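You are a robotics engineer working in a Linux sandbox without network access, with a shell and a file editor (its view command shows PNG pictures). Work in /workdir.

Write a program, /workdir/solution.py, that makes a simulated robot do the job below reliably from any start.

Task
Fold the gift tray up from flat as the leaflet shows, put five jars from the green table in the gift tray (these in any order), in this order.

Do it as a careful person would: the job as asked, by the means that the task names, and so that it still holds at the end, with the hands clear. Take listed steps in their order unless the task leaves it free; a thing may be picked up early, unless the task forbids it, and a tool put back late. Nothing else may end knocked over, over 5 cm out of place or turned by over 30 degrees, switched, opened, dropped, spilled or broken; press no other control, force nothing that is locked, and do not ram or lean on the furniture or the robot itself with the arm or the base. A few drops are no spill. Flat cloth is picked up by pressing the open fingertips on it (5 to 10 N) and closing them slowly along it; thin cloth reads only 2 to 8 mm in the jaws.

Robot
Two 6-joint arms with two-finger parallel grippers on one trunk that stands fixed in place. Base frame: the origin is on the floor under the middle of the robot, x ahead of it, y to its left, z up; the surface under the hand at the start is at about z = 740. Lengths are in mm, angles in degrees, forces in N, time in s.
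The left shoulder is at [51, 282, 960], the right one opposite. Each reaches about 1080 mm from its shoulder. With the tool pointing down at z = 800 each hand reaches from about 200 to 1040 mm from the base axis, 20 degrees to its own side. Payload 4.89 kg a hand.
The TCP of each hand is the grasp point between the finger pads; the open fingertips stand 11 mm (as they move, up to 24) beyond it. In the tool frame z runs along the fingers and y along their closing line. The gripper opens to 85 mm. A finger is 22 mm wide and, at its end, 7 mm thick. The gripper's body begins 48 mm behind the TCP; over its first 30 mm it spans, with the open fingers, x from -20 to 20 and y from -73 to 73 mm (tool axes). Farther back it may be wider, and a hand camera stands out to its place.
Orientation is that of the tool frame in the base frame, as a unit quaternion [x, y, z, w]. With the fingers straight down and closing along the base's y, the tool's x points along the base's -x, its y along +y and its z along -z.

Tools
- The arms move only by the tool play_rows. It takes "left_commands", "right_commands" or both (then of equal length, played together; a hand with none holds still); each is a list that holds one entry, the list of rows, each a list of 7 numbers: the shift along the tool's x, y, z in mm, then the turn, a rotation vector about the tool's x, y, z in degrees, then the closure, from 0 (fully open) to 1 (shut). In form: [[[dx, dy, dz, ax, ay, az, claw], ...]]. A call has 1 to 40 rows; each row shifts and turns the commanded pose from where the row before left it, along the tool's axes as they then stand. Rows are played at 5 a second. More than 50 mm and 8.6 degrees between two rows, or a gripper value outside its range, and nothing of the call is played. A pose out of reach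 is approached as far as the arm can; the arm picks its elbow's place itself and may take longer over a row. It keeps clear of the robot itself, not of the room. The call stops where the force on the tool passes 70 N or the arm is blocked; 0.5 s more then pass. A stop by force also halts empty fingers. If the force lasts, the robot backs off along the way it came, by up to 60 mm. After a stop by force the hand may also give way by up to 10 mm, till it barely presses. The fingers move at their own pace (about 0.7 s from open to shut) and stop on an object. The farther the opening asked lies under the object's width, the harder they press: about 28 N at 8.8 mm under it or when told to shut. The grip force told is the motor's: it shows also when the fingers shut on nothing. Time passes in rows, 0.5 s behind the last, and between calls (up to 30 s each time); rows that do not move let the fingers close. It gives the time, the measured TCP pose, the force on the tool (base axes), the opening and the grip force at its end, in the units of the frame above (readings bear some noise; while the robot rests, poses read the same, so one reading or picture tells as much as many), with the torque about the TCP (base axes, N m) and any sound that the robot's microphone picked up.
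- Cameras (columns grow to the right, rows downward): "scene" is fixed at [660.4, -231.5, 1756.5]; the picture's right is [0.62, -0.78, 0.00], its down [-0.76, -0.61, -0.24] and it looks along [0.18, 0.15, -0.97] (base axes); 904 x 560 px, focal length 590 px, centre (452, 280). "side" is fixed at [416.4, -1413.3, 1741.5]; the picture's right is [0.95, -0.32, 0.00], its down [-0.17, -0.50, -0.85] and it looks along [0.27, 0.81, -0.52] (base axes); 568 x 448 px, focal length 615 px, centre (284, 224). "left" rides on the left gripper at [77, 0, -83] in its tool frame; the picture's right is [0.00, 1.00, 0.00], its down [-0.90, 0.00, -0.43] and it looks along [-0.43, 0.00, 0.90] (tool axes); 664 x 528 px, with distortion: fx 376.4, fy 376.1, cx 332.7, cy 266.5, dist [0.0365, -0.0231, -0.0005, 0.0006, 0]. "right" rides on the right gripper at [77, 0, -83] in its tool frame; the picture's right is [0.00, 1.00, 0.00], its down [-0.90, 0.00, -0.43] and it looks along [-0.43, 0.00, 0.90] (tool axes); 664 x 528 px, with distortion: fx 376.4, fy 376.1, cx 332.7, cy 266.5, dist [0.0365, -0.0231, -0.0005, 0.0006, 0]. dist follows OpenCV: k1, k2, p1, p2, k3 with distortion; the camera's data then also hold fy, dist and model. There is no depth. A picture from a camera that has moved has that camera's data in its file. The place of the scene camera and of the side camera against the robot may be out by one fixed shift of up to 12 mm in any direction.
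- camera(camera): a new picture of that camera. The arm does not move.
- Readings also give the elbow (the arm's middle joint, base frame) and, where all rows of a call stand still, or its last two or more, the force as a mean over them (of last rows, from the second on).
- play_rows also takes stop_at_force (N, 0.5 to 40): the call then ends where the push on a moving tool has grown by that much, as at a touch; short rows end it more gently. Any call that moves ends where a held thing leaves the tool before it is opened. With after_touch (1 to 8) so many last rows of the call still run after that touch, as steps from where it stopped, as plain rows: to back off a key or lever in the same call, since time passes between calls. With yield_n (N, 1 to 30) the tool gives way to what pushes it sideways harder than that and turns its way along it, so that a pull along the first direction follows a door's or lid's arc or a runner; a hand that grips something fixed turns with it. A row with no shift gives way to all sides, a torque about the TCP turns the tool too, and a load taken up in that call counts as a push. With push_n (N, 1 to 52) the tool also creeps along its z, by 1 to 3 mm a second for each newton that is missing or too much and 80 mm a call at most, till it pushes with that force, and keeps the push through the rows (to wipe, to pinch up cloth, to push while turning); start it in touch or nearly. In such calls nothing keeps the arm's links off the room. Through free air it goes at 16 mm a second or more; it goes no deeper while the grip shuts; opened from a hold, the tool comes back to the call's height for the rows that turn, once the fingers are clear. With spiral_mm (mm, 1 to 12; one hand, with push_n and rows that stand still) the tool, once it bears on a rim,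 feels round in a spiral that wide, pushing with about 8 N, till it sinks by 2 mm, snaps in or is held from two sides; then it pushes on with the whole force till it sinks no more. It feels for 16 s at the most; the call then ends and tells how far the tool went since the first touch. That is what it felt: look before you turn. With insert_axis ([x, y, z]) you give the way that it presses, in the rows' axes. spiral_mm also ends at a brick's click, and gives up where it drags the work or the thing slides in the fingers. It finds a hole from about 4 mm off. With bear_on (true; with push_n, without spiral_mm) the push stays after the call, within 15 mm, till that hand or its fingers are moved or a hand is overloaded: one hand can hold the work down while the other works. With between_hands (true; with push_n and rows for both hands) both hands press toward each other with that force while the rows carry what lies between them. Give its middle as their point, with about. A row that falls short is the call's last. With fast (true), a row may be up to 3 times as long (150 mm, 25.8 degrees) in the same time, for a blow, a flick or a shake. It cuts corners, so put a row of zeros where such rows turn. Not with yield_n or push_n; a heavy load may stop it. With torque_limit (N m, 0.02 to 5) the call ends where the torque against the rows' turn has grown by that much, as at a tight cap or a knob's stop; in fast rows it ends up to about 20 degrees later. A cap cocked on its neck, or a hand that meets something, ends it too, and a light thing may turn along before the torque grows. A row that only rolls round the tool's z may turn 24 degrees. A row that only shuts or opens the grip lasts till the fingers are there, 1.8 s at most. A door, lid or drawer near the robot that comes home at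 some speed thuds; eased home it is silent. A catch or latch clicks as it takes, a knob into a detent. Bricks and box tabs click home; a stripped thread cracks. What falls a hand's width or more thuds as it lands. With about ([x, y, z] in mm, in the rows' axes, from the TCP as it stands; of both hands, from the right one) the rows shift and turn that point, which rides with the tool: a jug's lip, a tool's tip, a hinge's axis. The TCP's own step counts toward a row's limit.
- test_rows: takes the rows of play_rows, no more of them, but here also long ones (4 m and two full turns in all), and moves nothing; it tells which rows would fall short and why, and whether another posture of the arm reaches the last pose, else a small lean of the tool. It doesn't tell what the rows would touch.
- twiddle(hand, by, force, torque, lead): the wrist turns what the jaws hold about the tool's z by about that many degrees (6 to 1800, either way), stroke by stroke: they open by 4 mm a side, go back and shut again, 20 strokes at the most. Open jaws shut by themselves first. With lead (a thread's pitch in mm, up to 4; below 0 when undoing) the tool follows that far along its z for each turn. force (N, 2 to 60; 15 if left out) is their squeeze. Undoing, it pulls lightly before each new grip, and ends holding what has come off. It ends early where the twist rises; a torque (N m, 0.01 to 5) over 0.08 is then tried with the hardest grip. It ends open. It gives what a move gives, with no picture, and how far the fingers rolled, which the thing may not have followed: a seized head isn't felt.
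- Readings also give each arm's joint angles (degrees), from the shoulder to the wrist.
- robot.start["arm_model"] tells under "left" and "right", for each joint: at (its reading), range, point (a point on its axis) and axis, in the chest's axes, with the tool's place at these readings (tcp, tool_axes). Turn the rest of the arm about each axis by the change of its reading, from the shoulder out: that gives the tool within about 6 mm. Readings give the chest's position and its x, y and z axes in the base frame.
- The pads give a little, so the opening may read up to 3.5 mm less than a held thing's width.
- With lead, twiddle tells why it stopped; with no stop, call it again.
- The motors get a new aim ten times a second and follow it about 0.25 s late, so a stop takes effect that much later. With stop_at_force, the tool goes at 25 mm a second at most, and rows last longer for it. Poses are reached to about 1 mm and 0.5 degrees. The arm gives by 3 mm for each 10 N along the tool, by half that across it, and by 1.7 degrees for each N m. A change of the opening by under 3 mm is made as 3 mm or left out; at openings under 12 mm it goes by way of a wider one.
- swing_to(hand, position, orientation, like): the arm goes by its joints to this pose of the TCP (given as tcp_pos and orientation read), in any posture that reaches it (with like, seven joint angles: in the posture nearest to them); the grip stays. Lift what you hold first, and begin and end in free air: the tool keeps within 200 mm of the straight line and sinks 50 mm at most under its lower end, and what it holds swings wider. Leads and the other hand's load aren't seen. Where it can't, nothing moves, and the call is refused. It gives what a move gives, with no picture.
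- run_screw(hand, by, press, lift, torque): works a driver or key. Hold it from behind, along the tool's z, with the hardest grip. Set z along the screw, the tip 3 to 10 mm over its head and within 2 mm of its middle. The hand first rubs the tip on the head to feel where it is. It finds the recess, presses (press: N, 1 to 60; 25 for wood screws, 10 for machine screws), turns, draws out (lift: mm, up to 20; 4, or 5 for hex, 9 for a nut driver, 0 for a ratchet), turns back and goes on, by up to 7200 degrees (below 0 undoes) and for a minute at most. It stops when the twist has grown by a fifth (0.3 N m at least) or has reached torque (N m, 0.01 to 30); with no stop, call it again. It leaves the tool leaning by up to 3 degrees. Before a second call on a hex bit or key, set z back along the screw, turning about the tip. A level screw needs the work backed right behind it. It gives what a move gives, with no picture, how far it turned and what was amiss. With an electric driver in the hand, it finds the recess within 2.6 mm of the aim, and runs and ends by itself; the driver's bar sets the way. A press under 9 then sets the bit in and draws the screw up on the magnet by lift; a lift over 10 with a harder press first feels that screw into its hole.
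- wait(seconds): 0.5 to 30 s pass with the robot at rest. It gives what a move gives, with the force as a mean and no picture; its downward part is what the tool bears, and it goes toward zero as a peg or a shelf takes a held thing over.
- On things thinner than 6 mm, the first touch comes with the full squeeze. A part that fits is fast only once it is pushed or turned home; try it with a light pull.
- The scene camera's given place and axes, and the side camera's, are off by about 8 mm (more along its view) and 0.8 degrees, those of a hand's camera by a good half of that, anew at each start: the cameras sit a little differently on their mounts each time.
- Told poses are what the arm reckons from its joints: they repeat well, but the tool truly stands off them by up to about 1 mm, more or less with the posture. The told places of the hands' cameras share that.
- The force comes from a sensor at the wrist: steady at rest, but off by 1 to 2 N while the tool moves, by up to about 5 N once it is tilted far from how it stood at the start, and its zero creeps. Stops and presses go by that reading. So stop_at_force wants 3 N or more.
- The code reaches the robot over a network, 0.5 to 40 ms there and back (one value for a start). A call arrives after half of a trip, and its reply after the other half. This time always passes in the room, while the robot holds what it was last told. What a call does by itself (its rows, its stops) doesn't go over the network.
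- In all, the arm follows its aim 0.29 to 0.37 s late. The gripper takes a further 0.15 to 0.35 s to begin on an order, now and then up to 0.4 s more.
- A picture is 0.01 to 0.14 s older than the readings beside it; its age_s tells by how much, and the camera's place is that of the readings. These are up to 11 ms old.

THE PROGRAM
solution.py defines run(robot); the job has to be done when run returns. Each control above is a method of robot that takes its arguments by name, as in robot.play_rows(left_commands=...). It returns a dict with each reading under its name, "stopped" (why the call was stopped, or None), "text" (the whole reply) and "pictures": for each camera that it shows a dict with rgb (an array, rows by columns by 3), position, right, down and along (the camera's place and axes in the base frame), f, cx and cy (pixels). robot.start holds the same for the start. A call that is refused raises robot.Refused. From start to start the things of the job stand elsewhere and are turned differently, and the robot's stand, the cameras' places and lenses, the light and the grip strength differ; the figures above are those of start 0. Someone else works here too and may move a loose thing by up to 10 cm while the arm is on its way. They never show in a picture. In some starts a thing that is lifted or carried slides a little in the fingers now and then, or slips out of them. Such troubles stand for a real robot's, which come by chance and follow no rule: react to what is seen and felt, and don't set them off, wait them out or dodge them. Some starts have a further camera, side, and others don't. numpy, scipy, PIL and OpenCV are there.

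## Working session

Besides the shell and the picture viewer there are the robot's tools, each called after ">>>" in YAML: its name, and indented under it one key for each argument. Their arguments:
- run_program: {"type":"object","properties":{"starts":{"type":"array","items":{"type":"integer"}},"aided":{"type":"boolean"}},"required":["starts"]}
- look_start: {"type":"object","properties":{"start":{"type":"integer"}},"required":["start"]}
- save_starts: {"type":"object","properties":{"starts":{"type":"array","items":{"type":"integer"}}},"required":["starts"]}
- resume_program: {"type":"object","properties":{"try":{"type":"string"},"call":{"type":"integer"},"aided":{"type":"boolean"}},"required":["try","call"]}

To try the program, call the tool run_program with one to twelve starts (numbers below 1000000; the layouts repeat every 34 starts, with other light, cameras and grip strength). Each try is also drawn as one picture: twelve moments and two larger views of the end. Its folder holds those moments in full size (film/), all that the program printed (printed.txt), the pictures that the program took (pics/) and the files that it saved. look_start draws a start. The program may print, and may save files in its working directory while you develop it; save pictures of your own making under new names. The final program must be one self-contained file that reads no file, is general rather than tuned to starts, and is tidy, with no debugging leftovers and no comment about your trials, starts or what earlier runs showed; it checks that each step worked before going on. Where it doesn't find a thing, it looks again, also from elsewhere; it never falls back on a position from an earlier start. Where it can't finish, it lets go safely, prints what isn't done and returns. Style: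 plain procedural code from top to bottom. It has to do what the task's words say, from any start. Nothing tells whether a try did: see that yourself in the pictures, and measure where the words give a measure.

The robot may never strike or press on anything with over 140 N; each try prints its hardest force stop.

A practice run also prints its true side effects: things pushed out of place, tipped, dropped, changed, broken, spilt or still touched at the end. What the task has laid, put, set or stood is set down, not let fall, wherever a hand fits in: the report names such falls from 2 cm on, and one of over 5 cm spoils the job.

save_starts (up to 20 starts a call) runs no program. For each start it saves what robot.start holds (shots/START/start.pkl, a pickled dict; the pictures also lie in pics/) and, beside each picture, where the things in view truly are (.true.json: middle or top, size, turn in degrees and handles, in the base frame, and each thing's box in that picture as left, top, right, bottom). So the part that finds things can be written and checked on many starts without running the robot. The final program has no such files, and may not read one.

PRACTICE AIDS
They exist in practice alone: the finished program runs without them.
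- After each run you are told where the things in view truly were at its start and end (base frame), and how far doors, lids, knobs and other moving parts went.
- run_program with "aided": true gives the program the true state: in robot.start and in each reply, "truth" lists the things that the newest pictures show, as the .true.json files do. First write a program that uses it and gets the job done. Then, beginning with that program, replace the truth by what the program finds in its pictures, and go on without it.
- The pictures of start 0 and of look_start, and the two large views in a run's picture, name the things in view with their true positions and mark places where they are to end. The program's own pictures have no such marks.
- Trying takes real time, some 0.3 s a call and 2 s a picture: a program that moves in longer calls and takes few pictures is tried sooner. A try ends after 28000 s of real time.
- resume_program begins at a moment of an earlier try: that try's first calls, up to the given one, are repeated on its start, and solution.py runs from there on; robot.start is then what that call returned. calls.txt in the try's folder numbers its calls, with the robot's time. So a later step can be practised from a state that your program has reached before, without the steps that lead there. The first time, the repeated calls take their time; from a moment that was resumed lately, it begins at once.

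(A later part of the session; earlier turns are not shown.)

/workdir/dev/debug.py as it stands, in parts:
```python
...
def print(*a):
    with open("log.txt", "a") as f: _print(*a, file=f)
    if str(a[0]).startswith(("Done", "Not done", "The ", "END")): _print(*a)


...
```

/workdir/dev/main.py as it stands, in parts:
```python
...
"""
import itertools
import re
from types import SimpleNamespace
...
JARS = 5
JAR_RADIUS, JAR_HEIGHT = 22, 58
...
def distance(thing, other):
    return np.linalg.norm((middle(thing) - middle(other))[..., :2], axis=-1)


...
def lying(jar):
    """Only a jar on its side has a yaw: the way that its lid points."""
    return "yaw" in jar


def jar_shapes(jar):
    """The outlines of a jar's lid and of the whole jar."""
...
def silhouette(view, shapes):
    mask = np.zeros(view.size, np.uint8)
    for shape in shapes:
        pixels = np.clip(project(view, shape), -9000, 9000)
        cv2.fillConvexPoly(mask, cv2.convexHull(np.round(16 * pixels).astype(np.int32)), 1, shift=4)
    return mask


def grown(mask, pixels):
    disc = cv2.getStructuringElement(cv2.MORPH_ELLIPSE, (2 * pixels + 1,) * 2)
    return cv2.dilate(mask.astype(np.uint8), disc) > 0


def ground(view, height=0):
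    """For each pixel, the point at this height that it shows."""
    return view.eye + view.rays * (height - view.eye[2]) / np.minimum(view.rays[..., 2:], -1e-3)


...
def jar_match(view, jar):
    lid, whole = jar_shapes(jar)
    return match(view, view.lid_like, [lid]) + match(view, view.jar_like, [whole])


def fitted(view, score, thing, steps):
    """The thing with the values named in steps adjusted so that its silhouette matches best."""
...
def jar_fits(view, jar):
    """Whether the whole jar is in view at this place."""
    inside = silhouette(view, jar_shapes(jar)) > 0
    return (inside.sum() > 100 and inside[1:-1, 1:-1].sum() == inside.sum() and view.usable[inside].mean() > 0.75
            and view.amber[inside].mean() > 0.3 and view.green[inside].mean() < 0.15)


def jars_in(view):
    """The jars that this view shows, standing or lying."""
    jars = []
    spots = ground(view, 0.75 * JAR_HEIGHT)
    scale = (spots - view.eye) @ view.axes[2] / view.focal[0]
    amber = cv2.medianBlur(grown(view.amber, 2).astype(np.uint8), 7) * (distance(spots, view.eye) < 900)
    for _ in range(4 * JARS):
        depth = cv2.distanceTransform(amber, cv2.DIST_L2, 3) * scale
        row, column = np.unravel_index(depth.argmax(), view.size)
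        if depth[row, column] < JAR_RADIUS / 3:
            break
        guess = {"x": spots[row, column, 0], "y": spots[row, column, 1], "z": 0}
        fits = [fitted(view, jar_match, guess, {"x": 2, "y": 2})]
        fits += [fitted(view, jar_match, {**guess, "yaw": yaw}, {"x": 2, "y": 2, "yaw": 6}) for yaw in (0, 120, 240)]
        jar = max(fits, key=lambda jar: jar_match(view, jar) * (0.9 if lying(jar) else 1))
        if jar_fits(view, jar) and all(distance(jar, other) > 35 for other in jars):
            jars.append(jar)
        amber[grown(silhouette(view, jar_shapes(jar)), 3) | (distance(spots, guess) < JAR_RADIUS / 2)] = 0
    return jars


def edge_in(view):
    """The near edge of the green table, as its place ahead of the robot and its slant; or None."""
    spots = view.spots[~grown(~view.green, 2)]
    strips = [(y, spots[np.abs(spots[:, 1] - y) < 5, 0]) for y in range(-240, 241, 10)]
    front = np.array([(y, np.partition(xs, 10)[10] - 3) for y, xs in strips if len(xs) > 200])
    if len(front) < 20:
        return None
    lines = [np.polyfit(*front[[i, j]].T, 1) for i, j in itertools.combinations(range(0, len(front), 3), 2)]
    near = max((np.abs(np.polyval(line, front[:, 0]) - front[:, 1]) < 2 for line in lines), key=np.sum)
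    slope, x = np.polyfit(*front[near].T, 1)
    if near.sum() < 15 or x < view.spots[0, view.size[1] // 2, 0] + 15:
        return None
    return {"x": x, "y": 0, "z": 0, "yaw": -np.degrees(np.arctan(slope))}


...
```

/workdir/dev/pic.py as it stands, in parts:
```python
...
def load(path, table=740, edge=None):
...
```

View /workdir/runs/032_start118/film.png

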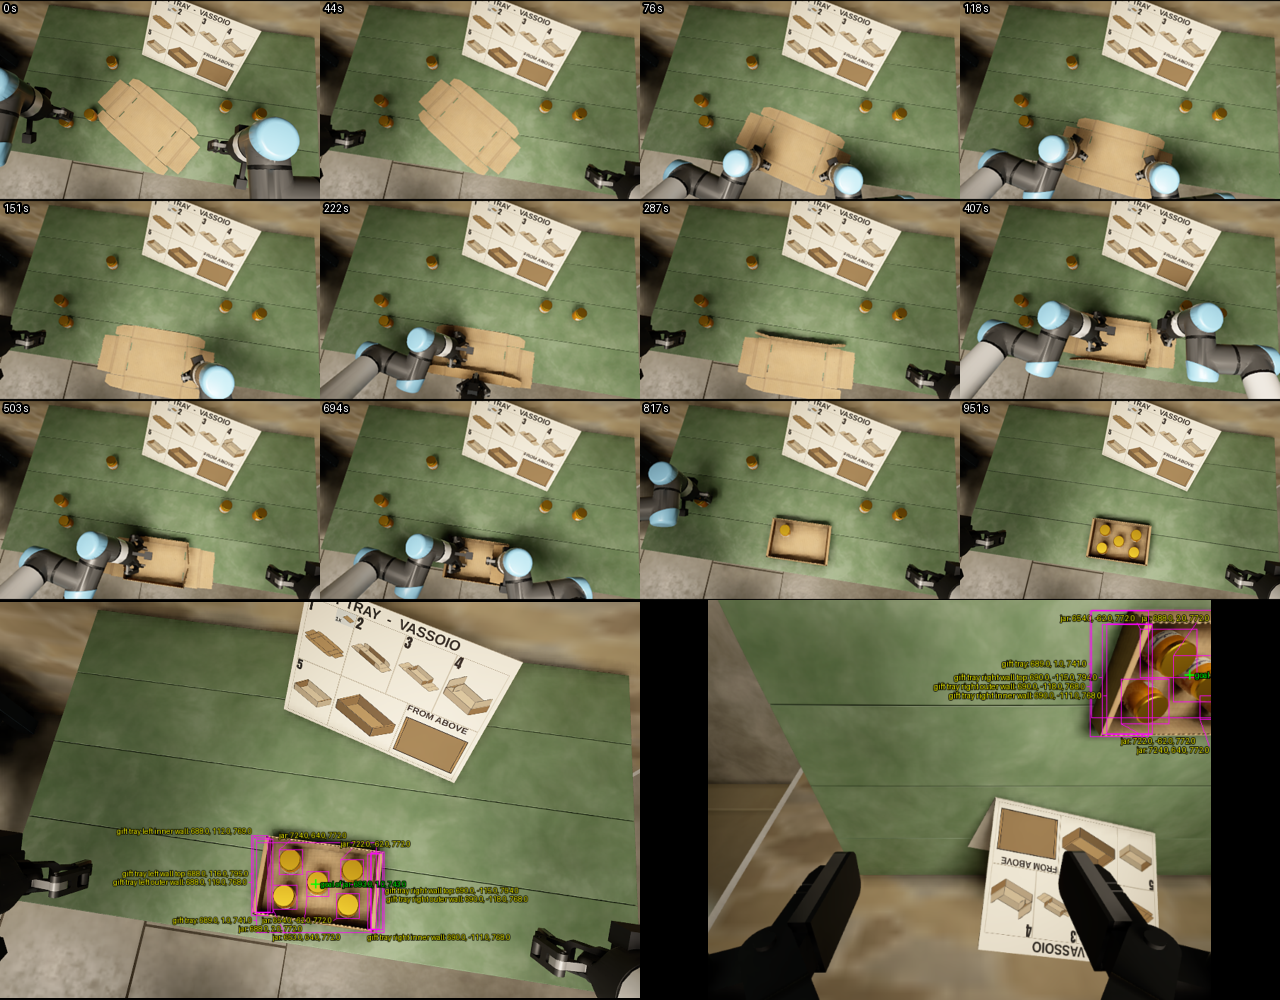

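```bash
cd /workdir && ls runs/032_start118 runs/032_start118/film | head -50 && for s in 111 112 113 114 115 116 117 118 119 120 121 122; do echo "== $s: $(grep -ci 'left the tool' runs/032_start$s/calls.txt) $(grep -ci thud runs/032_start$s/calls.txt) $(grep -ci click runs/032_start$s/calls.txt)"; done; head -20 runs/032_start118/calls.txt
```

```text
runs/032_start118:
calls.txt
film
film.png
pics
printed.txt
solution.py

runs/032_start118/film:
00_0s.png
01_44s.png
02_76s.png
03_118s.png
04_151s.png
05_222s.png
06_287s.png
07_407s.png
08_503s.png
09_694s.png
10_817s.png
11_951s.png
== 111: 0 0 0
== 112: 0 0 0
== 113: 0 0 0
== 114: 0 0 0
== 115: 0 0 0
== 116: 0 0 0
== 117: 0 0 0
== 118: 0 0 0
== 119: 0 0 0
== 120: 0 0 0
== 121: 0 0 0
== 122: 0 0 0
1 2.4 s play_rows
2 5.1 s play_rows
3 5.1 s camera
4 7.3 s play_rows
5 7.3 s camera
6 9.5 s play_rows
7 9.6 s camera
8 13.5 s play_rows
9 13.6 s camera
10 13.7 s camera
11 18.2 s play_rows
12 18.2 s camera
13 21.4 s play_rows
14 24.4 s play_rows
15 26.5 s play_rows
16 28.6 s play_rows
17 31.1 s play_rows
18 36.0 s play_rows
19 37.5 s play_rows
20 39.0 s play_rows
```

```bash
cd /workdir
python3 - <<'EOF'
from PIL import Image, ImageDraw
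import glob
ims=[]
for s in range(111,123):
    f=sorted(glob.glob(f'runs/032_start{s}/film/11_*'))[0]
    im=Image.open(f).convert('RGB'); print(s, im.size)
    im=im.resize((452,280)); ImageDraw.Draw(im).text((4,4),str(s),fill='white'); ims.append(im)
M=Image.new('RGB',(452*3,280*4))
for i,im in enumerate(ims): M.paste(im,(452*(i%3),280*(i//3)))
M.save('v/ends032.png')
EOF
ls runs/032_start118/pics | head -20
```

```text
111 (640, 400)
112 (640, 400)
113 (640, 400)
114 (640, 400)
115 (640, 400)
116 (640, 400)
117 (640, 400)
118 (640, 400)
119 (640, 400)
120 (640, 400)
121 (640, 400)
122 (640, 400)
000_left.json
000_left.png
000_right.json
000_right.png
000_scene.json
000_scene.png
000_side.json
000_side.png
004_right.json
004_right.png
006_right.json
006_right.png
008_right.json
008_right.png
011_left.json
011_left.png
012_right.json
012_right.png
014_left.json
014_left.png
```

View /workdir/v/ends032.png

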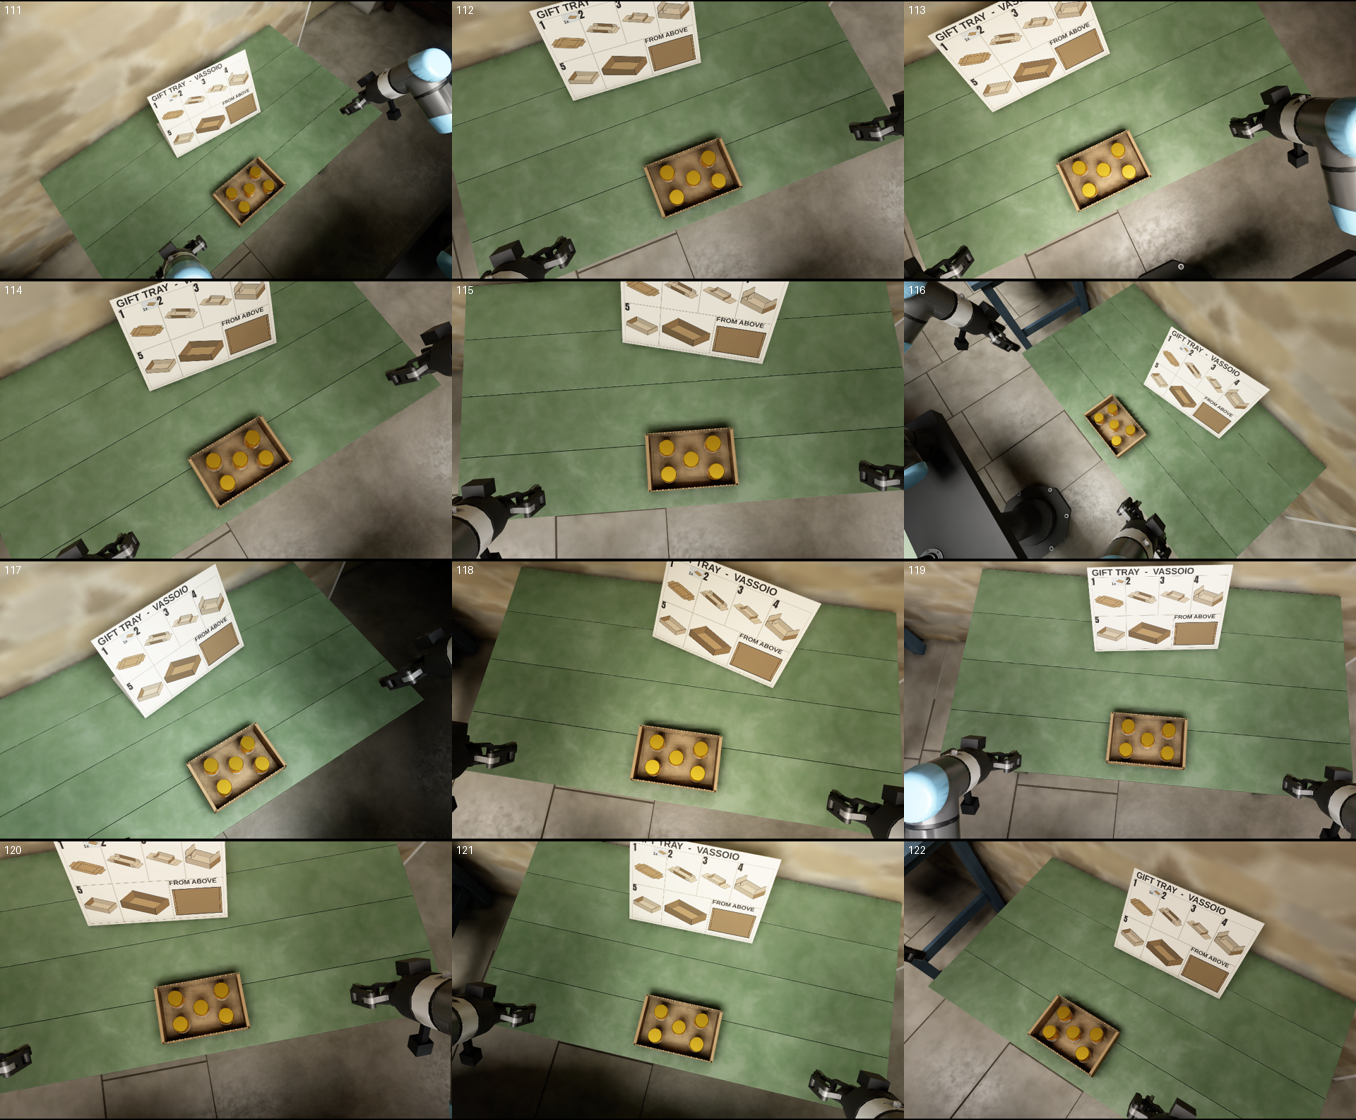

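```bash
cd /workdir && cat dev/pic.py && cat dev/e11.py && cat dev/debug.py && for s in 57 61 66; do echo "== $s"; ls runs/031_start$s/pics/*.png | tail -32 | xargs -n1 basename | tr '\n' ' '; echo; done
```

```text
import sys, json; sys.path.insert(0,'dev')
from vt import *
from PIL import Image
def load(path, table=740, edge=None):
    d=json.load(open(path[:-4]+".json")); d["rgb"]=np.array(Image.open(path).convert("RGB"))
    name=path[:-4].split("_")[-1]; h={"left":1,"right":-1}.get(name)
    rep={"pictures":{name:d}}
    if h:
        r,dn,al=(np.array(d[k]) for k in ("right","down","along"))
        x=-0.9*dn-0.433*al; z=-0.433*dn+0.9*al; A=np.column_stack([x/np.linalg.norm(x),r,z/np.linalg.norm(z)])
        rep.update({name+"_tcp_pos":np.array(d["position"])-A@CAMERA,name+"_orientation":Rotation.from_matrix(A).as_quat(),name+"_gripper_width":85})
    w=SimpleNamespace(robot=R(rep),reply=rep,table=table,edge=edge,camera_error={})
    return look(w,h),d["rgb"]
if __name__=="__main__":
    ims=[]
    for p in sys.argv[1:]:
        v,rgb=load(p); t0=time.time(); J=jars_in(v); print(p[5:],[tuple(round(float(x)) for k,x in j.items() if k!='z') for j in J],'%.1fs'%(time.time()-t0))
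        ims.append(cv2.resize(paint(v,rgb,[[s] for j in J for s in jar_shapes(j)]),(520,414)))
    ims+=[ims[0]*0]*(-len(ims)%3)
    cv2.imwrite("v/a.png",np.vstack([np.hstack(ims[k:k+3]) for k in range(0,len(ims),3)])[...,::-1])


# fault injection: let a jar fall somewhere over or beside the tray
_carry = carry_jar
_F = {"n": 0}


def carry_jar(w, place, heading=None):
    if heading is not None and w.folded and in_tray(w, place):
        if "rng" not in _F:
            _F["rng"] = np.random.default_rng(int(abs(w.robot.start["left_tcp_pos"][0]) * 10))
            _F["at"] = _F["rng"].integers(1, 5)
        _F["n"] += 1
        if _F["n"] == _F["at"] + 1:
            hand = w.carrier
            start = shifted(w.goal[hand], (JAR_HEIGHT + SAG + 2) * Z)
            above = np.array([*place[:2], start[0][2]]), turn(Z, heading - heading_of(start[1])) @ start[1], SHUT
            d = drawn_in(w, start)[0] - above[0]
            off = _F["rng"].uniform(10, 75)
            there = shifted(above, d / np.linalg.norm(d) * off)
            move(w, {hand: [start]}, step=15); move(w, {hand: [drawn_in(w, start), there]}, step=25, rest=2)
            w.carrier = None
            grip(w, hand, 54)
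            print("INJECT", _F["at"], off, there[0])
            return False
    return _carry(w, place, heading)


# ======================= DEV ONLY =======================
import time as _time
np.set_printoptions(precision=1, suppress=True, linewidth=220)
_D = {"truth": {}, "jars": [], "J": [], "n": 0, "t": 0, "stop": None, "last": None}


_print = print


def print(*a):
    with open("log.txt", "a") as f: _print(*a, file=f)
    if str(a[0]).startswith(("Done", "Not done", "The ", "END")): _print(*a)


class _Spy:
    def __init__(s, r): s.r = r; s.start = r.start; s.Refused = r.Refused; s.note(r.start)
    def note(s, rep):
        t = rep.get("truth")
        if "time_s" in rep: _D["t"] = rep["time_s"]
        if rep.get("stopped") and "as was asked" not in rep["stopped"] and ("left the tool" not in rep["stopped"] or _D["w"].carrier): print("   !", _D["n"], rep["stopped"][:110], rep.get("left_tcp_pos"), rep.get("right_tcp_pos"))
        if rep.get("heard"): print("   heard", _D["n"], rep["heard"])
        if "short" in rep.get("text", "")[:400]: print("   short", _D["n"], rep["text"][:300])
        if t:
            if isinstance(t, dict): t = t.get("things", t)
            _D["jars"] = [np.array(x["centre"]) for x in t if x["name"] == "jar"]
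            _D["J"] = [x for x in t if x["name"] == "jar"]
            for x in t: _D["truth"][x["name"]] = x
        return rep
    def __getattr__(s, n):
        f = getattr(s.r, n)
        def g(**k):
            _D["n"] += 1
            return s.note(f(**k))
        return g


def _ang():
    return " ".join(f"{''.join(q[0] for q in n.split()[2:])}={x['now']:.0f}" for n, x in sorted(_D["truth"].items()) if "now" in x and abs(x["now"]) > 1)


def _wrap(name, after=None):
    f = globals()[name]
    def g(w, *a, **k):
        n0 = _D["n"]
        r = f(w, *a, **k)
        print(f"[{n0}-{_D['n']} {_D['t']:.0f}s] {name}", after(w, a, r) if after else "")
        return r
    globals()[name] = g


def _tray(w, a, r):
    g = _D["truth"].get("gift tray"); f = r[1]
    s = f"{f['x']:.0f},{f['y']:.0f},{f['yaw']:.1f} " + ",".join(f"{v:.0f}" for k, v in f.items() if isinstance(k, tuple) and v not in (0, 90))
    if g: s += f" err {f['x'] - g['centre'][0]:.1f},{f['y'] - g['centre'][1]:.1f},{(f['yaw'] - g['yaw']) % 180 - 90:.1f}"
    return s


def _j(j): return f"{j['x']:.0f},{j['y']:.0f}" + (f"L{j['yaw']:.0f}" if "yaw" in j else "")


_wrap("stand_up")
_wrap("see_tray", _tray)
_wrap("find_edge", lambda w, a, r: f"{w.edge['x']:.0f} {w.edge['yaw']:.1f}")
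_wrap("calibrate", lambda w, a, r: w.camera_error)
_wrap("survey", lambda w, a, r: " ".join(_j(j) for j in w.jars))
_wrap("drag", lambda w, a, r: f"table {w.table:.1f}")
_wrap("slide", lambda w, a, r: r)
_wrap("take_jar", lambda w, a, r: f"{r and _j(r)} w={measured(w, a[0])[2]}")
_wrap("move_jar", lambda w, a, r: f"{r} {a[1]} " + " ".join(f"{j['centre'][0]:.0f},{j['centre'][1]:.0f}" + (f"/{j['centre'][2]-740:.0f}T{j['tilt']}" if j["tilt"] > 3 else "") for j in _D["J"]))
_wrap("lower_jar", lambda w, a, r: f"{w.goal[w.carrier][0][2]:.1f} w={measured(w, w.carrier)[2]}")
for _n in ("raise_wall", "fold_ears", "raise_end", "lock_end"): _wrap(_n, lambda w, a, r: _ang())
_run = run
_begin = begin


def begin(robot):
    _D["w"] = _begin(robot)
    return _D["w"]


def run(robot):
    _run(_Spy(robot))
    print("END", _ang())
== 57
475_scene.png 477_left.png 479_left.png 482_right.png 484_right.png 488_left.png 500_left.png 502_left.png 503_right.png 504_scene.png 506_left.png 508_left.png 511_right.png 513_right.png 516_left.png 533_left.png 535_left.png 536_right.png 537_scene.png 539_left.png 541_left.png 544_right.png 546_right.png 549_left.png 560_left.png 562_left.png 563_right.png 564_scene.png 566_left.png 568_left.png 571_right.png 573_right.png 
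== 61
329_right.png 333_left.png 345_left.png 349_right.png 361_right.png 365_left.png 377_left.png 379_left.png 380_right.png 383_left.png 390_left.png 392_left.png 399_left.png 402_left.png 409_left.png 411_left.png 418_left.png 420_left.png 428_left.png 430_left.png 437_left.png 439_left.png 446_left.png 448_left.png 456_left.png 458_left.png 465_left.png 467_left.png 474_left.png 476_left.png 484_left.png 486_left.png 
== 66
605_left.png 607_left.png 610_right.png 612_right.png 615_right.png 629_right.png 632_left.png 633_right.png 634_scene.png 636_left.png 638_left.png 641_right.png 643_right.png 646_right.png 660_right.png 662_left.png 663_right.png 664_scene.png 666_left.png 668_left.png 671_right.png 673_right.png 676_right.png 690_right.png 692_left.png 693_right.png 694_scene.png 696_left.png 698_left.png 701_right.png 703_right.png 706_right.png 
```

```bash
cd /workdir && for s in 57 66; do echo "== $s"; grep -n -i -A14 "inject\|DROP" runs/031_start$s/log.txt | cut -c1-220 | head -40; done
```

```text
== 57
65:INJECT 3 51.98185548407806 [683.6 107.5 143. ]
66-[323-335 833s] move_jar False [656.5  63.1   0. ] 733,61 729,-64 693,-1 689,71/25T88 922,-361
67-[335-337 835s] see_tray 692,-0,-0.5 92,86 err -3.1,0.8,-0.5
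68-[337-350 863s] survey 921,-361
69-[350-356 876s] take_jar 920,-362 w=43.2
70-[358-359 886s] lower_jar 94.1 w=43.2
71-[361-362 898s] lower_jar 49.8 w=43.2
72-[350-365 903s] move_jar False [656.5  63.2   0. ] 733,61 729,-64 693,-1 689,71/25T88 924,-361
73-[365-367 907s] see_tray 693,-1,-0.5 89,88 err -1.6,0.2,-0.5
74-[367-380 937s] survey 924,-362
75-[380-386 949s] take_jar 922,-362 w=43.2
76-   ! 387 stopped in row 6 (right hand): the held thing left the tool; the commanded pose is now the measured one [620.1, 339.9, 1129.8] [922.7, -361.8, 857.0]
77-[380-390 956s] move_jar False [657.9  62.5   0. ] 733,61 729,-64 693,-1 689,71/25T88 926,-361
78-[390-392 959s] see_tray 694,-1,-0.4 88,88 err -1.1,-0.3,-0.4
79-[392-405 986s] survey 926,-362
== 66
57:INJECT 3 50.3364467900341 [671.8 109.  143. ]
58-[293-305 756s] move_jar False [654.8  61.6   0. ] 727,63 728,-64 693,1 673,70/24T91 992,-339
59-[305-307 758s] see_tray 690,-1,-0.4 90,87 err -1.0,-0.4,-0.4
60-[307-320 787s] survey 989,-339
61-[320-326 799s] take_jar None w=0.0
62-[320-329 805s] move_jar False [654.4  61.8   0. ] 727,63 728,-64 693,1 673,70/24T91 1059,-403
63-[329-331 809s] see_tray 691,1,-0.4 89,88 err -0.3,1.7,-0.4
64-[331-344 836s] survey 1056,-404
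65-[344-350 848s] take_jar 1058,-401 w=42.8
66-[352-353 860s] lower_jar 94.0 w=42.8
67-[355-356 874s] lower_jar 50.6 w=42.8
68-[344-359 879s] move_jar False [655.1  63.9   0. ] 727,63 728,-64 693,1 673,70/24T91 1059,-404
69-[359-361 883s] see_tray 691,1,-0.3 89,88 err -0.3,1.7,-0.3
70-[361-374 912s] survey 1056,-404
71-[374-380 924s] take_jar 1057,-402 w=42.8
```

```bash
cd /workdir && python3 dev/pic.py runs/031_start57/pics/533_left.png runs/031_start57/pics/573_right.png runs/031_start66/pics/690_right.png runs/031_start66/pics/660_right.png runs/031_start61/pics/484_left.png runs/031_start61/pics/486_left.png; cat dev/vt.py | head -40;  grep -A22 INJECT runs/031_start61/log.txt | cut -c1-200
```

```text
031_start57/pics/533_left.png [(734, 60), (730, -67), (693, -2)] 2.2s
031_start57/pics/573_right.png [] 0.0s
031_start66/pics/690_right.png [(730, 64), (731, -64), (696, 2)] 1.9s
031_start66/pics/660_right.png [(732, -64), (730, 65), (697, 2)] 1.8s
031_start61/pics/484_left.png [(715, -69), (728, 6, 104)] 1.2s
031_start61/pics/486_left.png [(713, -66), (727, 12, 103)] 0.7s
import sys,time; sys.path.insert(0,'dev')
from stats import truth, pickle
from main import *
np.set_printoptions(precision=1, suppress=True, linewidth=200)
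class R:
    def __init__(s,st): s.start=st
    def camera(s,camera): return s.start
def flat(x,y,yaw):
    t={"x":x,"y":y,"z":0,"yaw":yaw}
    for s in (-1,1):
        t["wall",s]=0; t["end",s]=0
        for e in (-1,1): t["ear",s,e]=0
    return t
def paint(v,rgb,shapes=()):
    im=rgb.copy(); im[~v.usable]//=3; im[v.green]=im[v.green]//2+np.uint8([0,90,0]); im[v.amber]=(255,0,0); im[v.pale]=im[v.pale]//2+np.uint8([0,0,120])
    for s in shapes:
        c,_=cv2.findContours(silhouette(v,s),cv2.RETR_LIST,cv2.CHAIN_APPROX_NONE); cv2.drawContours(im,c,-1,(255,255,255),1)
    return im
if __name__=="__main__":
  ims=[]
  for i in map(int,sys.argv[2:]) if sys.argv[2:] else range(34):
    st=pickle.load(open(f"shots/{i}/start.pkl","rb")); g,jars=truth(i)
    w=SimpleNamespace(robot=R(st),reply=st,table=740,edge=None,camera_error={1:np.zeros(3),-1:np.zeros(3)})
    h={"s":None,"l":1,"r":-1}[sys.argv[1]]
    t0=time.time(); v=look(w,h); t=tray_in(v,flat(780,0,0)); t1=time.time(); J=jars_in(v)
    e=None if t is None else np.array([t["x"]-g["centre"][0],t["y"]-g["centre"][1],t["yaw"]-(g["yaw"]%180-90)])
    print(i,e,len(J),[str(int(distance(jars,j).min()))+'L'*lying(j) for j in J],"%.1f %.1f"%(t1-t0,time.time()-t1))
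    ims.append(cv2.resize(paint(v,st["pictures"][HANDS.get(h,"scene")]["rgb"],([tray_shapes(t)] if t else [])+[jar_shapes(j) for j in J]),(330,250) if len(sys.argv)==2 else (664,500),interpolation=cv2.INTER_AREA))
  n=6 if len(sys.argv)==2 else 3
  ims+=[ims[0]*0]*(-len(ims)%n)
  cv2.imwrite("v/a.png",np.vstack([np.hstack(ims[k:k+n]) for k in range(0,len(ims),n)])[...,::-1])
INJECT 2 54.17424366470091 [704.1 -49.3 143. ]
[296-309 775s] move_jar False [683.9   1.    0. ] 710,86 716,-63 730,13/24T91 932,413 971,309
[309-311 777s] see_tray 684,1,0.1 88,89 err 1.2,-0.9,0.1
[311-318 795s] take_jar 716,82 w=42.4
[320-321 805s] lower_jar 45.5 w=42.4
[311-324 810s] move_jar True [709.7 300.    0. ] 706,305 716,-63 730,13/24T91 932,413 971,309
[324-326 813s] see_tray 682,3,0.5 92,87 err -1.7,0.6,0.5
[326-329 818s] survey 927,412 967,309 706,305
[329-334 830s] take_jar None w=60.0
[329-337 835s] move_jar False [789.7 360.    0. ] 706,305 716,-63 730,13/24T91 932,413 971,309
[337-339 838s] see_tray 685,3,0.6 89,91 err 1.3,0.7,0.6
[339-343 848s] take_jar None w=60.0
[339-346 852s] move_jar False [789.7 360.    0. ] 706,305 716,-63 730,13/24T91 932,413 971,309
[346-348 856s] see_tray 685,2,0.5 88,91 err 1.0,0.4,0.5
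[348-352 866s] take_jar None w=60.0
[348-355 870s] move_jar False [789.7 360.    0. ] 706,305 716,-63 730,13/24T91 932,413 971,309
[355-357 874s] see_tray 685,2,0.5 88,91 err 1.1,0.3,0.5
[357-361 883s] take_jar None w=60.0
[357-364 888s] move_jar False [789.7 360.    0. ] 706,305 716,-63 730,13/24T91 932,413 971,309
[364-366 891s] see_tray 685,3,0.5 88,91 err 1.3,0.6,0.5
[366-370 901s] take_jar None w=60.0
[366-373 905s] move_jar False [789.7 360.    0. ] 706,305 716,-63 730,13/24T91 932,413 971,309
[373-375 909s] see_tray 685,2,0.5 89,90 err 0.8,0.5,0.5
```

View /workdir/v/a.png

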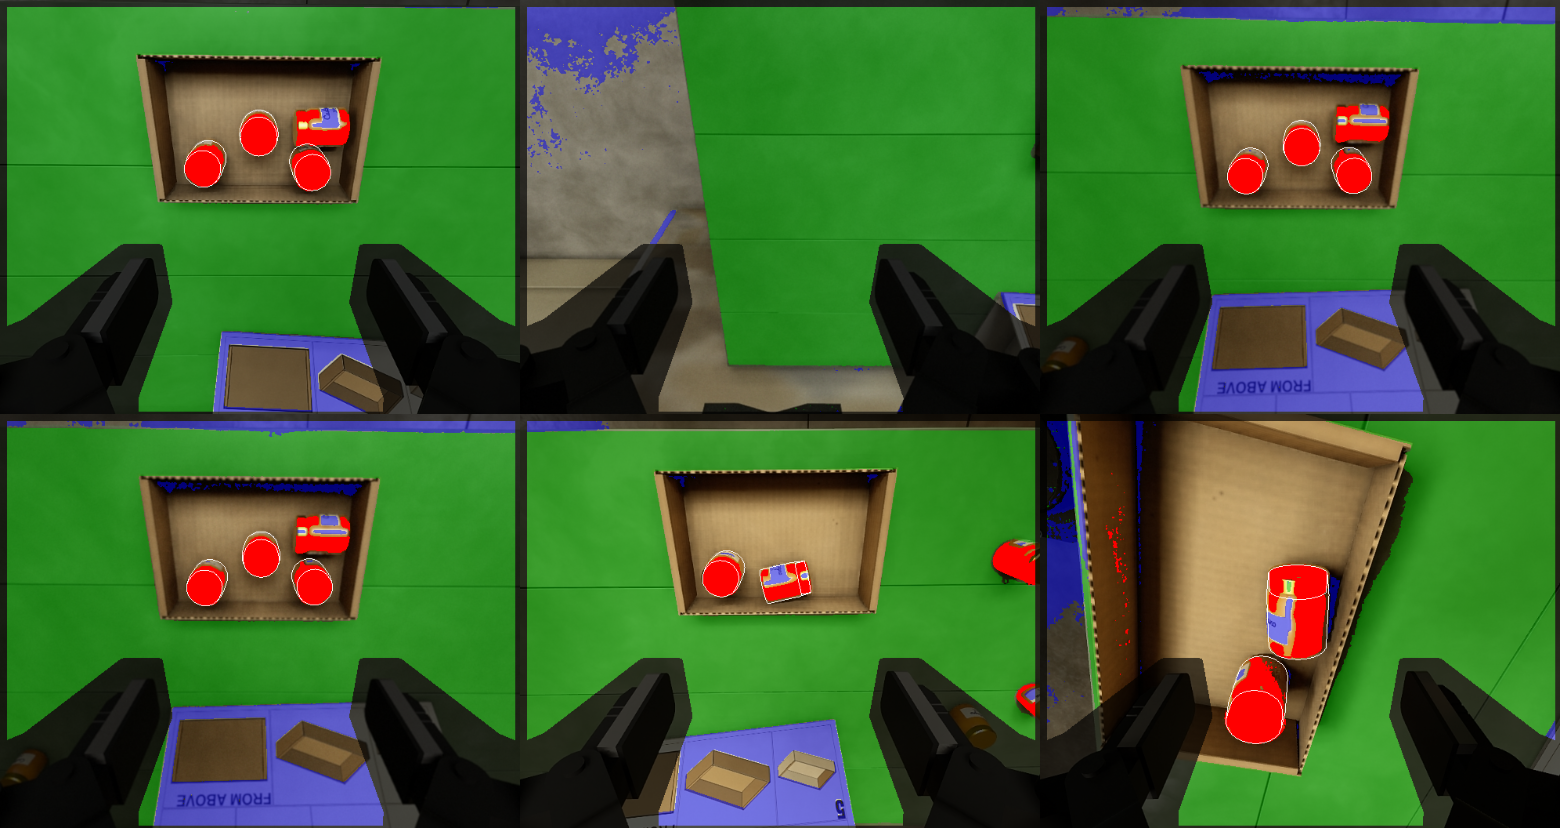

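```bash
cd /workdir && ls dev; for f in e9 e10; do echo "--- $f"; cat dev/$f.py 2>/dev/null; done; cat > dev/t1.py <<'EOF'
import sys; sys.path.insert(0,'dev')
from pic import *
for p in ["runs/031_start57/pics/533_left.png","runs/031_start66/pics/690_right.png"]:
    view,rgb=load(p); jars=[]
    spots = ground(view, 0.75 * JAR_HEIGHT)
    scale = (spots - view.eye) @ view.axes[2] / view.focal[0]
    amber = cv2.medianBlur(grown(view.amber, 2).astype(np.uint8), 7) * (distance(spots, view.eye) < 900)
    for _ in range(20):
        depth = cv2.distanceTransform(amber, cv2.DIST_L2, 3) * scale
        row, column = np.unravel_index(depth.argmax(), view.size)
        if depth[row, column] < JAR_RADIUS / 3: break
        guess = {"x": spots[row, column, 0], "y": spots[row, column, 1], "z": 0}
        fits = [fitted(view, jar_match, guess, {"x": 2, "y": 2})]
        fits += [fitted(view, jar_match, {**guess, "yaw": yaw}, {"x": 2, "y": 2, "yaw": 6}) for yaw in (0, 120, 240)]
        print(round(guess['x']),round(guess['y']),[(tuple(round(float(x)) for k,x in j.items() if k!='z'),round(jar_match(view,j))) for j in fits])
        jar = max(fits, key=lambda jar: jar_match(view, jar) * (0.9 if lying(jar) else 1))
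        amber[grown(silhouette(view, jar_shapes(jar)), 3) | (distance(spots, guess) < JAR_RADIUS / 2)] = 0
    print()
EOF
python3 dev/t1.py
```

```text
col.py
debug.py
e1.py
e10.py
e11.py
e2.py
e3.py
e4.py
e5.py
e6.py
e7.py
e8.py
e9.py
fold.py
lay.py
lib.py
main.py
main_018.py
main_023.py
main_030.py
main_032.py
mont.py
outline.py
pic.py
rect.py
stats.py
vt.py
--- e9


def run(robot):
    global ON_TABLE
    w = begin(_Spy(robot))
    w.table = 741
    w.edge = {"x": 562, "y": 0, "z": 0, "yaw": 0}
    ON_TABLE = 245
    w.tray.update(x=806, y=17, yaw=-11)
    w.folded = True
    load_jars(w)
    park(w, LEFT, RIGHT)
    print("truth", [tuple(j["centre"]) + (j["tilt"],) for j in _D["J"]])
--- e10


def _fine():
    return " ".join(f"{''.join(q[0] for q in n.split()[2:])}={x['now']:.1f}" for n, x in sorted(_D["truth"].items()) if "now" in x and abs(x["now"]) > 1 and n.split()[2][0] in _D.get("only", "blfr"))


_move = move


def _state(w, h):
    p = measured(w, h)
    tip = (p[0] + p[1] @ Z * tip_length(p[2]) - middle(w.tray)) @ turn(Z, w.tray["yaw"])
    g = _D["truth"].get("gift tray", {})
    print(_D["n"], f"{_D['t']:.1f}", "tip", tip, "w", p[2], "F", force(w, h), "hold", force(w, -h), g.get("centre"), _fine(), (w.reply.get("stopped") or "")[:60])


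def move(w, ways, step=40, rest=0, **options):
    r = _move(w, ways, step, rest, **options)
    if _D.get("verbose"):
        _state(w, _D["verbose"])
    return r


def run(robot):
    w = begin(_Spy(robot))
    w.table = 740.9
    w.edge = {"x": 612, "y": 0, "z": 0, "yaw": -0.4}
    w.tray.update(x=659, y=-0.3, yaw=-0.7)
    end = LEFT
    _D["verbose"] = LEFT
    def poses(way):
        return [tips((0, end * (b + opening / 2), z), tool(), opening) for b, z, opening in way]
    w.aim[LEFT] = w.goal[LEFT] = placed(w.tray, poses([(88, 12, 34)])[0])
    w.aim[RIGHT] = w.goal[RIGHT] = shifted(measured(w, RIGHT), opening=50)
    _state(w, LEFT)
    home = poses([(92, 8, 30), (96, 7, 26), (100, 7, 21), (104, 7, 17), (108, 7, 13), (115, 7, SHUT)])
    for pose in home:
        stroke(w, end, [pose], 5, rest=3)
    look(w, LEFT); look(w, RIGHT); look(w)
735 61 [((734, 60), 3184), ((722, 65, 1), 3407), ((751, 56, 143), 2158), ((753, 77, 230), 2356)]
731 -68 [((730, -67), 3274), ((723, -64, -29), 2812), ((750, -79, 151), 2451), ((724, -62, 323), 2808)]
695 -1 [((693, -2), 3440), ((684, -3, 4), 2641), ((710, -8, 154), 2521), ((709, 3, 207), 2540)]
695 90 [((734, 60), 3184), ((722, 65, 1), 3405), ((723, 65, 177), 2784), ((722, 65, 361), 3406)]
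695 69 [((734, 60), 3183), ((723, 65, 2), 3399), ((723, 65, 176), 2789), ((700, 68, 229), 1781)]
673 50 [((734, 60), 3183), ((722, 65, 1), 3405), ((723, 65, 176), 2788), ((723, 65, 177), 2786)]
692 51 [((734, 60), 3183), ((722, 65, 1), 3404), ((723, 65, 176), 2783), ((723, 65, 178), 2787)]

729 65 [((730, 64), 3070), ((715, 67, 6), 2916), ((715, 66, 10), 2907), ((751, 74, 199), 2339)]
731 -65 [((731, -64), 2873), ((724, -62, -24), 2507), ((751, -77, 147), 2299), ((727, -58, 320), 2505)]
699 3 [((696, 2), 3243), ((688, 3, 1), 2532), ((715, -1, 165), 2426), ((716, 7, 199), 2430)]
680 56 [((673, 63), 1213), ((712, 68, 5), 2913), ((708, 69, 176), 2378), ((709, 69, 177), 2384)]
680 94 [((674, 63), 1214), ((713, 68, 2), 2907), ((709, 69, 176), 2383), ((675, 76, 270), 1707)]
659 53 [((673, 63), 1210), ((663, 66, 2), 1474), ((709, 68, 176), 2383), ((709, 68, 178), 2383)]
```

```bash
cd /workdir && python3 - <<'EOF'
import re
s=open('dev/main.py').read()
old=s[s.index("def jars_in(view):"):s.index("def edge_in(view):")]
new='''def jars_in(view):
    """The jars that this view shows, standing or lying."""
    jars = []
    view = copy.deepcopy(view)
    spots = ground(view, 0.75 * JAR_HEIGHT)
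    scale = (spots - view.eye) @ view.axes[2] / view.focal[0]
    amber = cv2.medianBlur(grown(view.amber, 2).astype(np.uint8), 7) * (distance(spots, view.eye) < 900)
    for _ in range(4 * JARS):
        depth = cv2.distanceTransform(amber, cv2.DIST_L2, 3) * scale
        row, column = np.unravel_index(depth.argmax(), view.size)
        if depth[row, column] < JAR_RADIUS / 3:
            break
        guess = {"x": spots[row, column, 0], "y": spots[row, column, 1], "z": 0}
        fits = [fitted(view, jar_match, guess, {"x": 2, "y": 2})]
        fits += [fitted(view, jar_match, {**guess, "yaw": yaw}, {"x": 2, "y": 2, "yaw": 6})
                 for yaw in (0, 90, 180, 270)]
        jar = max(fits, key=lambda jar: jar_match(view, jar) * (0.9 if lying(jar) else 1))
        covered = grown(silhouette(view, jar_shapes(jar)), 3)
        if jar_fits(view, jar) and all(distance(jar, other) > 35 for other in jars):
            jars.append(jar)
            view.jar_like[covered] = view.lid_like[covered] = 0
        amber[covered | (distance(spots, guess) < JAR_RADIUS / 2)] = 0
    return jars


'''
s=s.replace(old,new).replace("import itertools\n","import copy\nimport itertools\n")
open('dev/main.py','w').write(s)
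EOF
python3 dev/pic.py runs/031_start57/pics/533_left.png runs/031_start57/pics/560_left.png runs/031_start66/pics/690_right.png runs/031_start66/pics/660_right.png runs/031_start61/pics/484_left.png runs/031_start61/pics/486_left.png; nproc
```

```text
031_start57/pics/533_left.png [(734, 60), (730, -67), (693, -2), (688, 75, -85)] 1.5s
031_start57/pics/560_left.png [(637, 65), (741, 60), (729, -66), (692, -2), (687, 63, -3)] 2.3s
031_start66/pics/690_right.png [(730, 64), (731, -64), (696, 2), (675, 76, 270)] 1.5s
031_start66/pics/660_right.png [(732, -64), (730, 65), (697, 2), (676, 76, 270)] 1.5s
031_start61/pics/484_left.png [(715, -69), (728, 6, 104)] 1.6s
031_start61/pics/486_left.png [(713, -66), (727, 12, 103)] 0.9s
2
```

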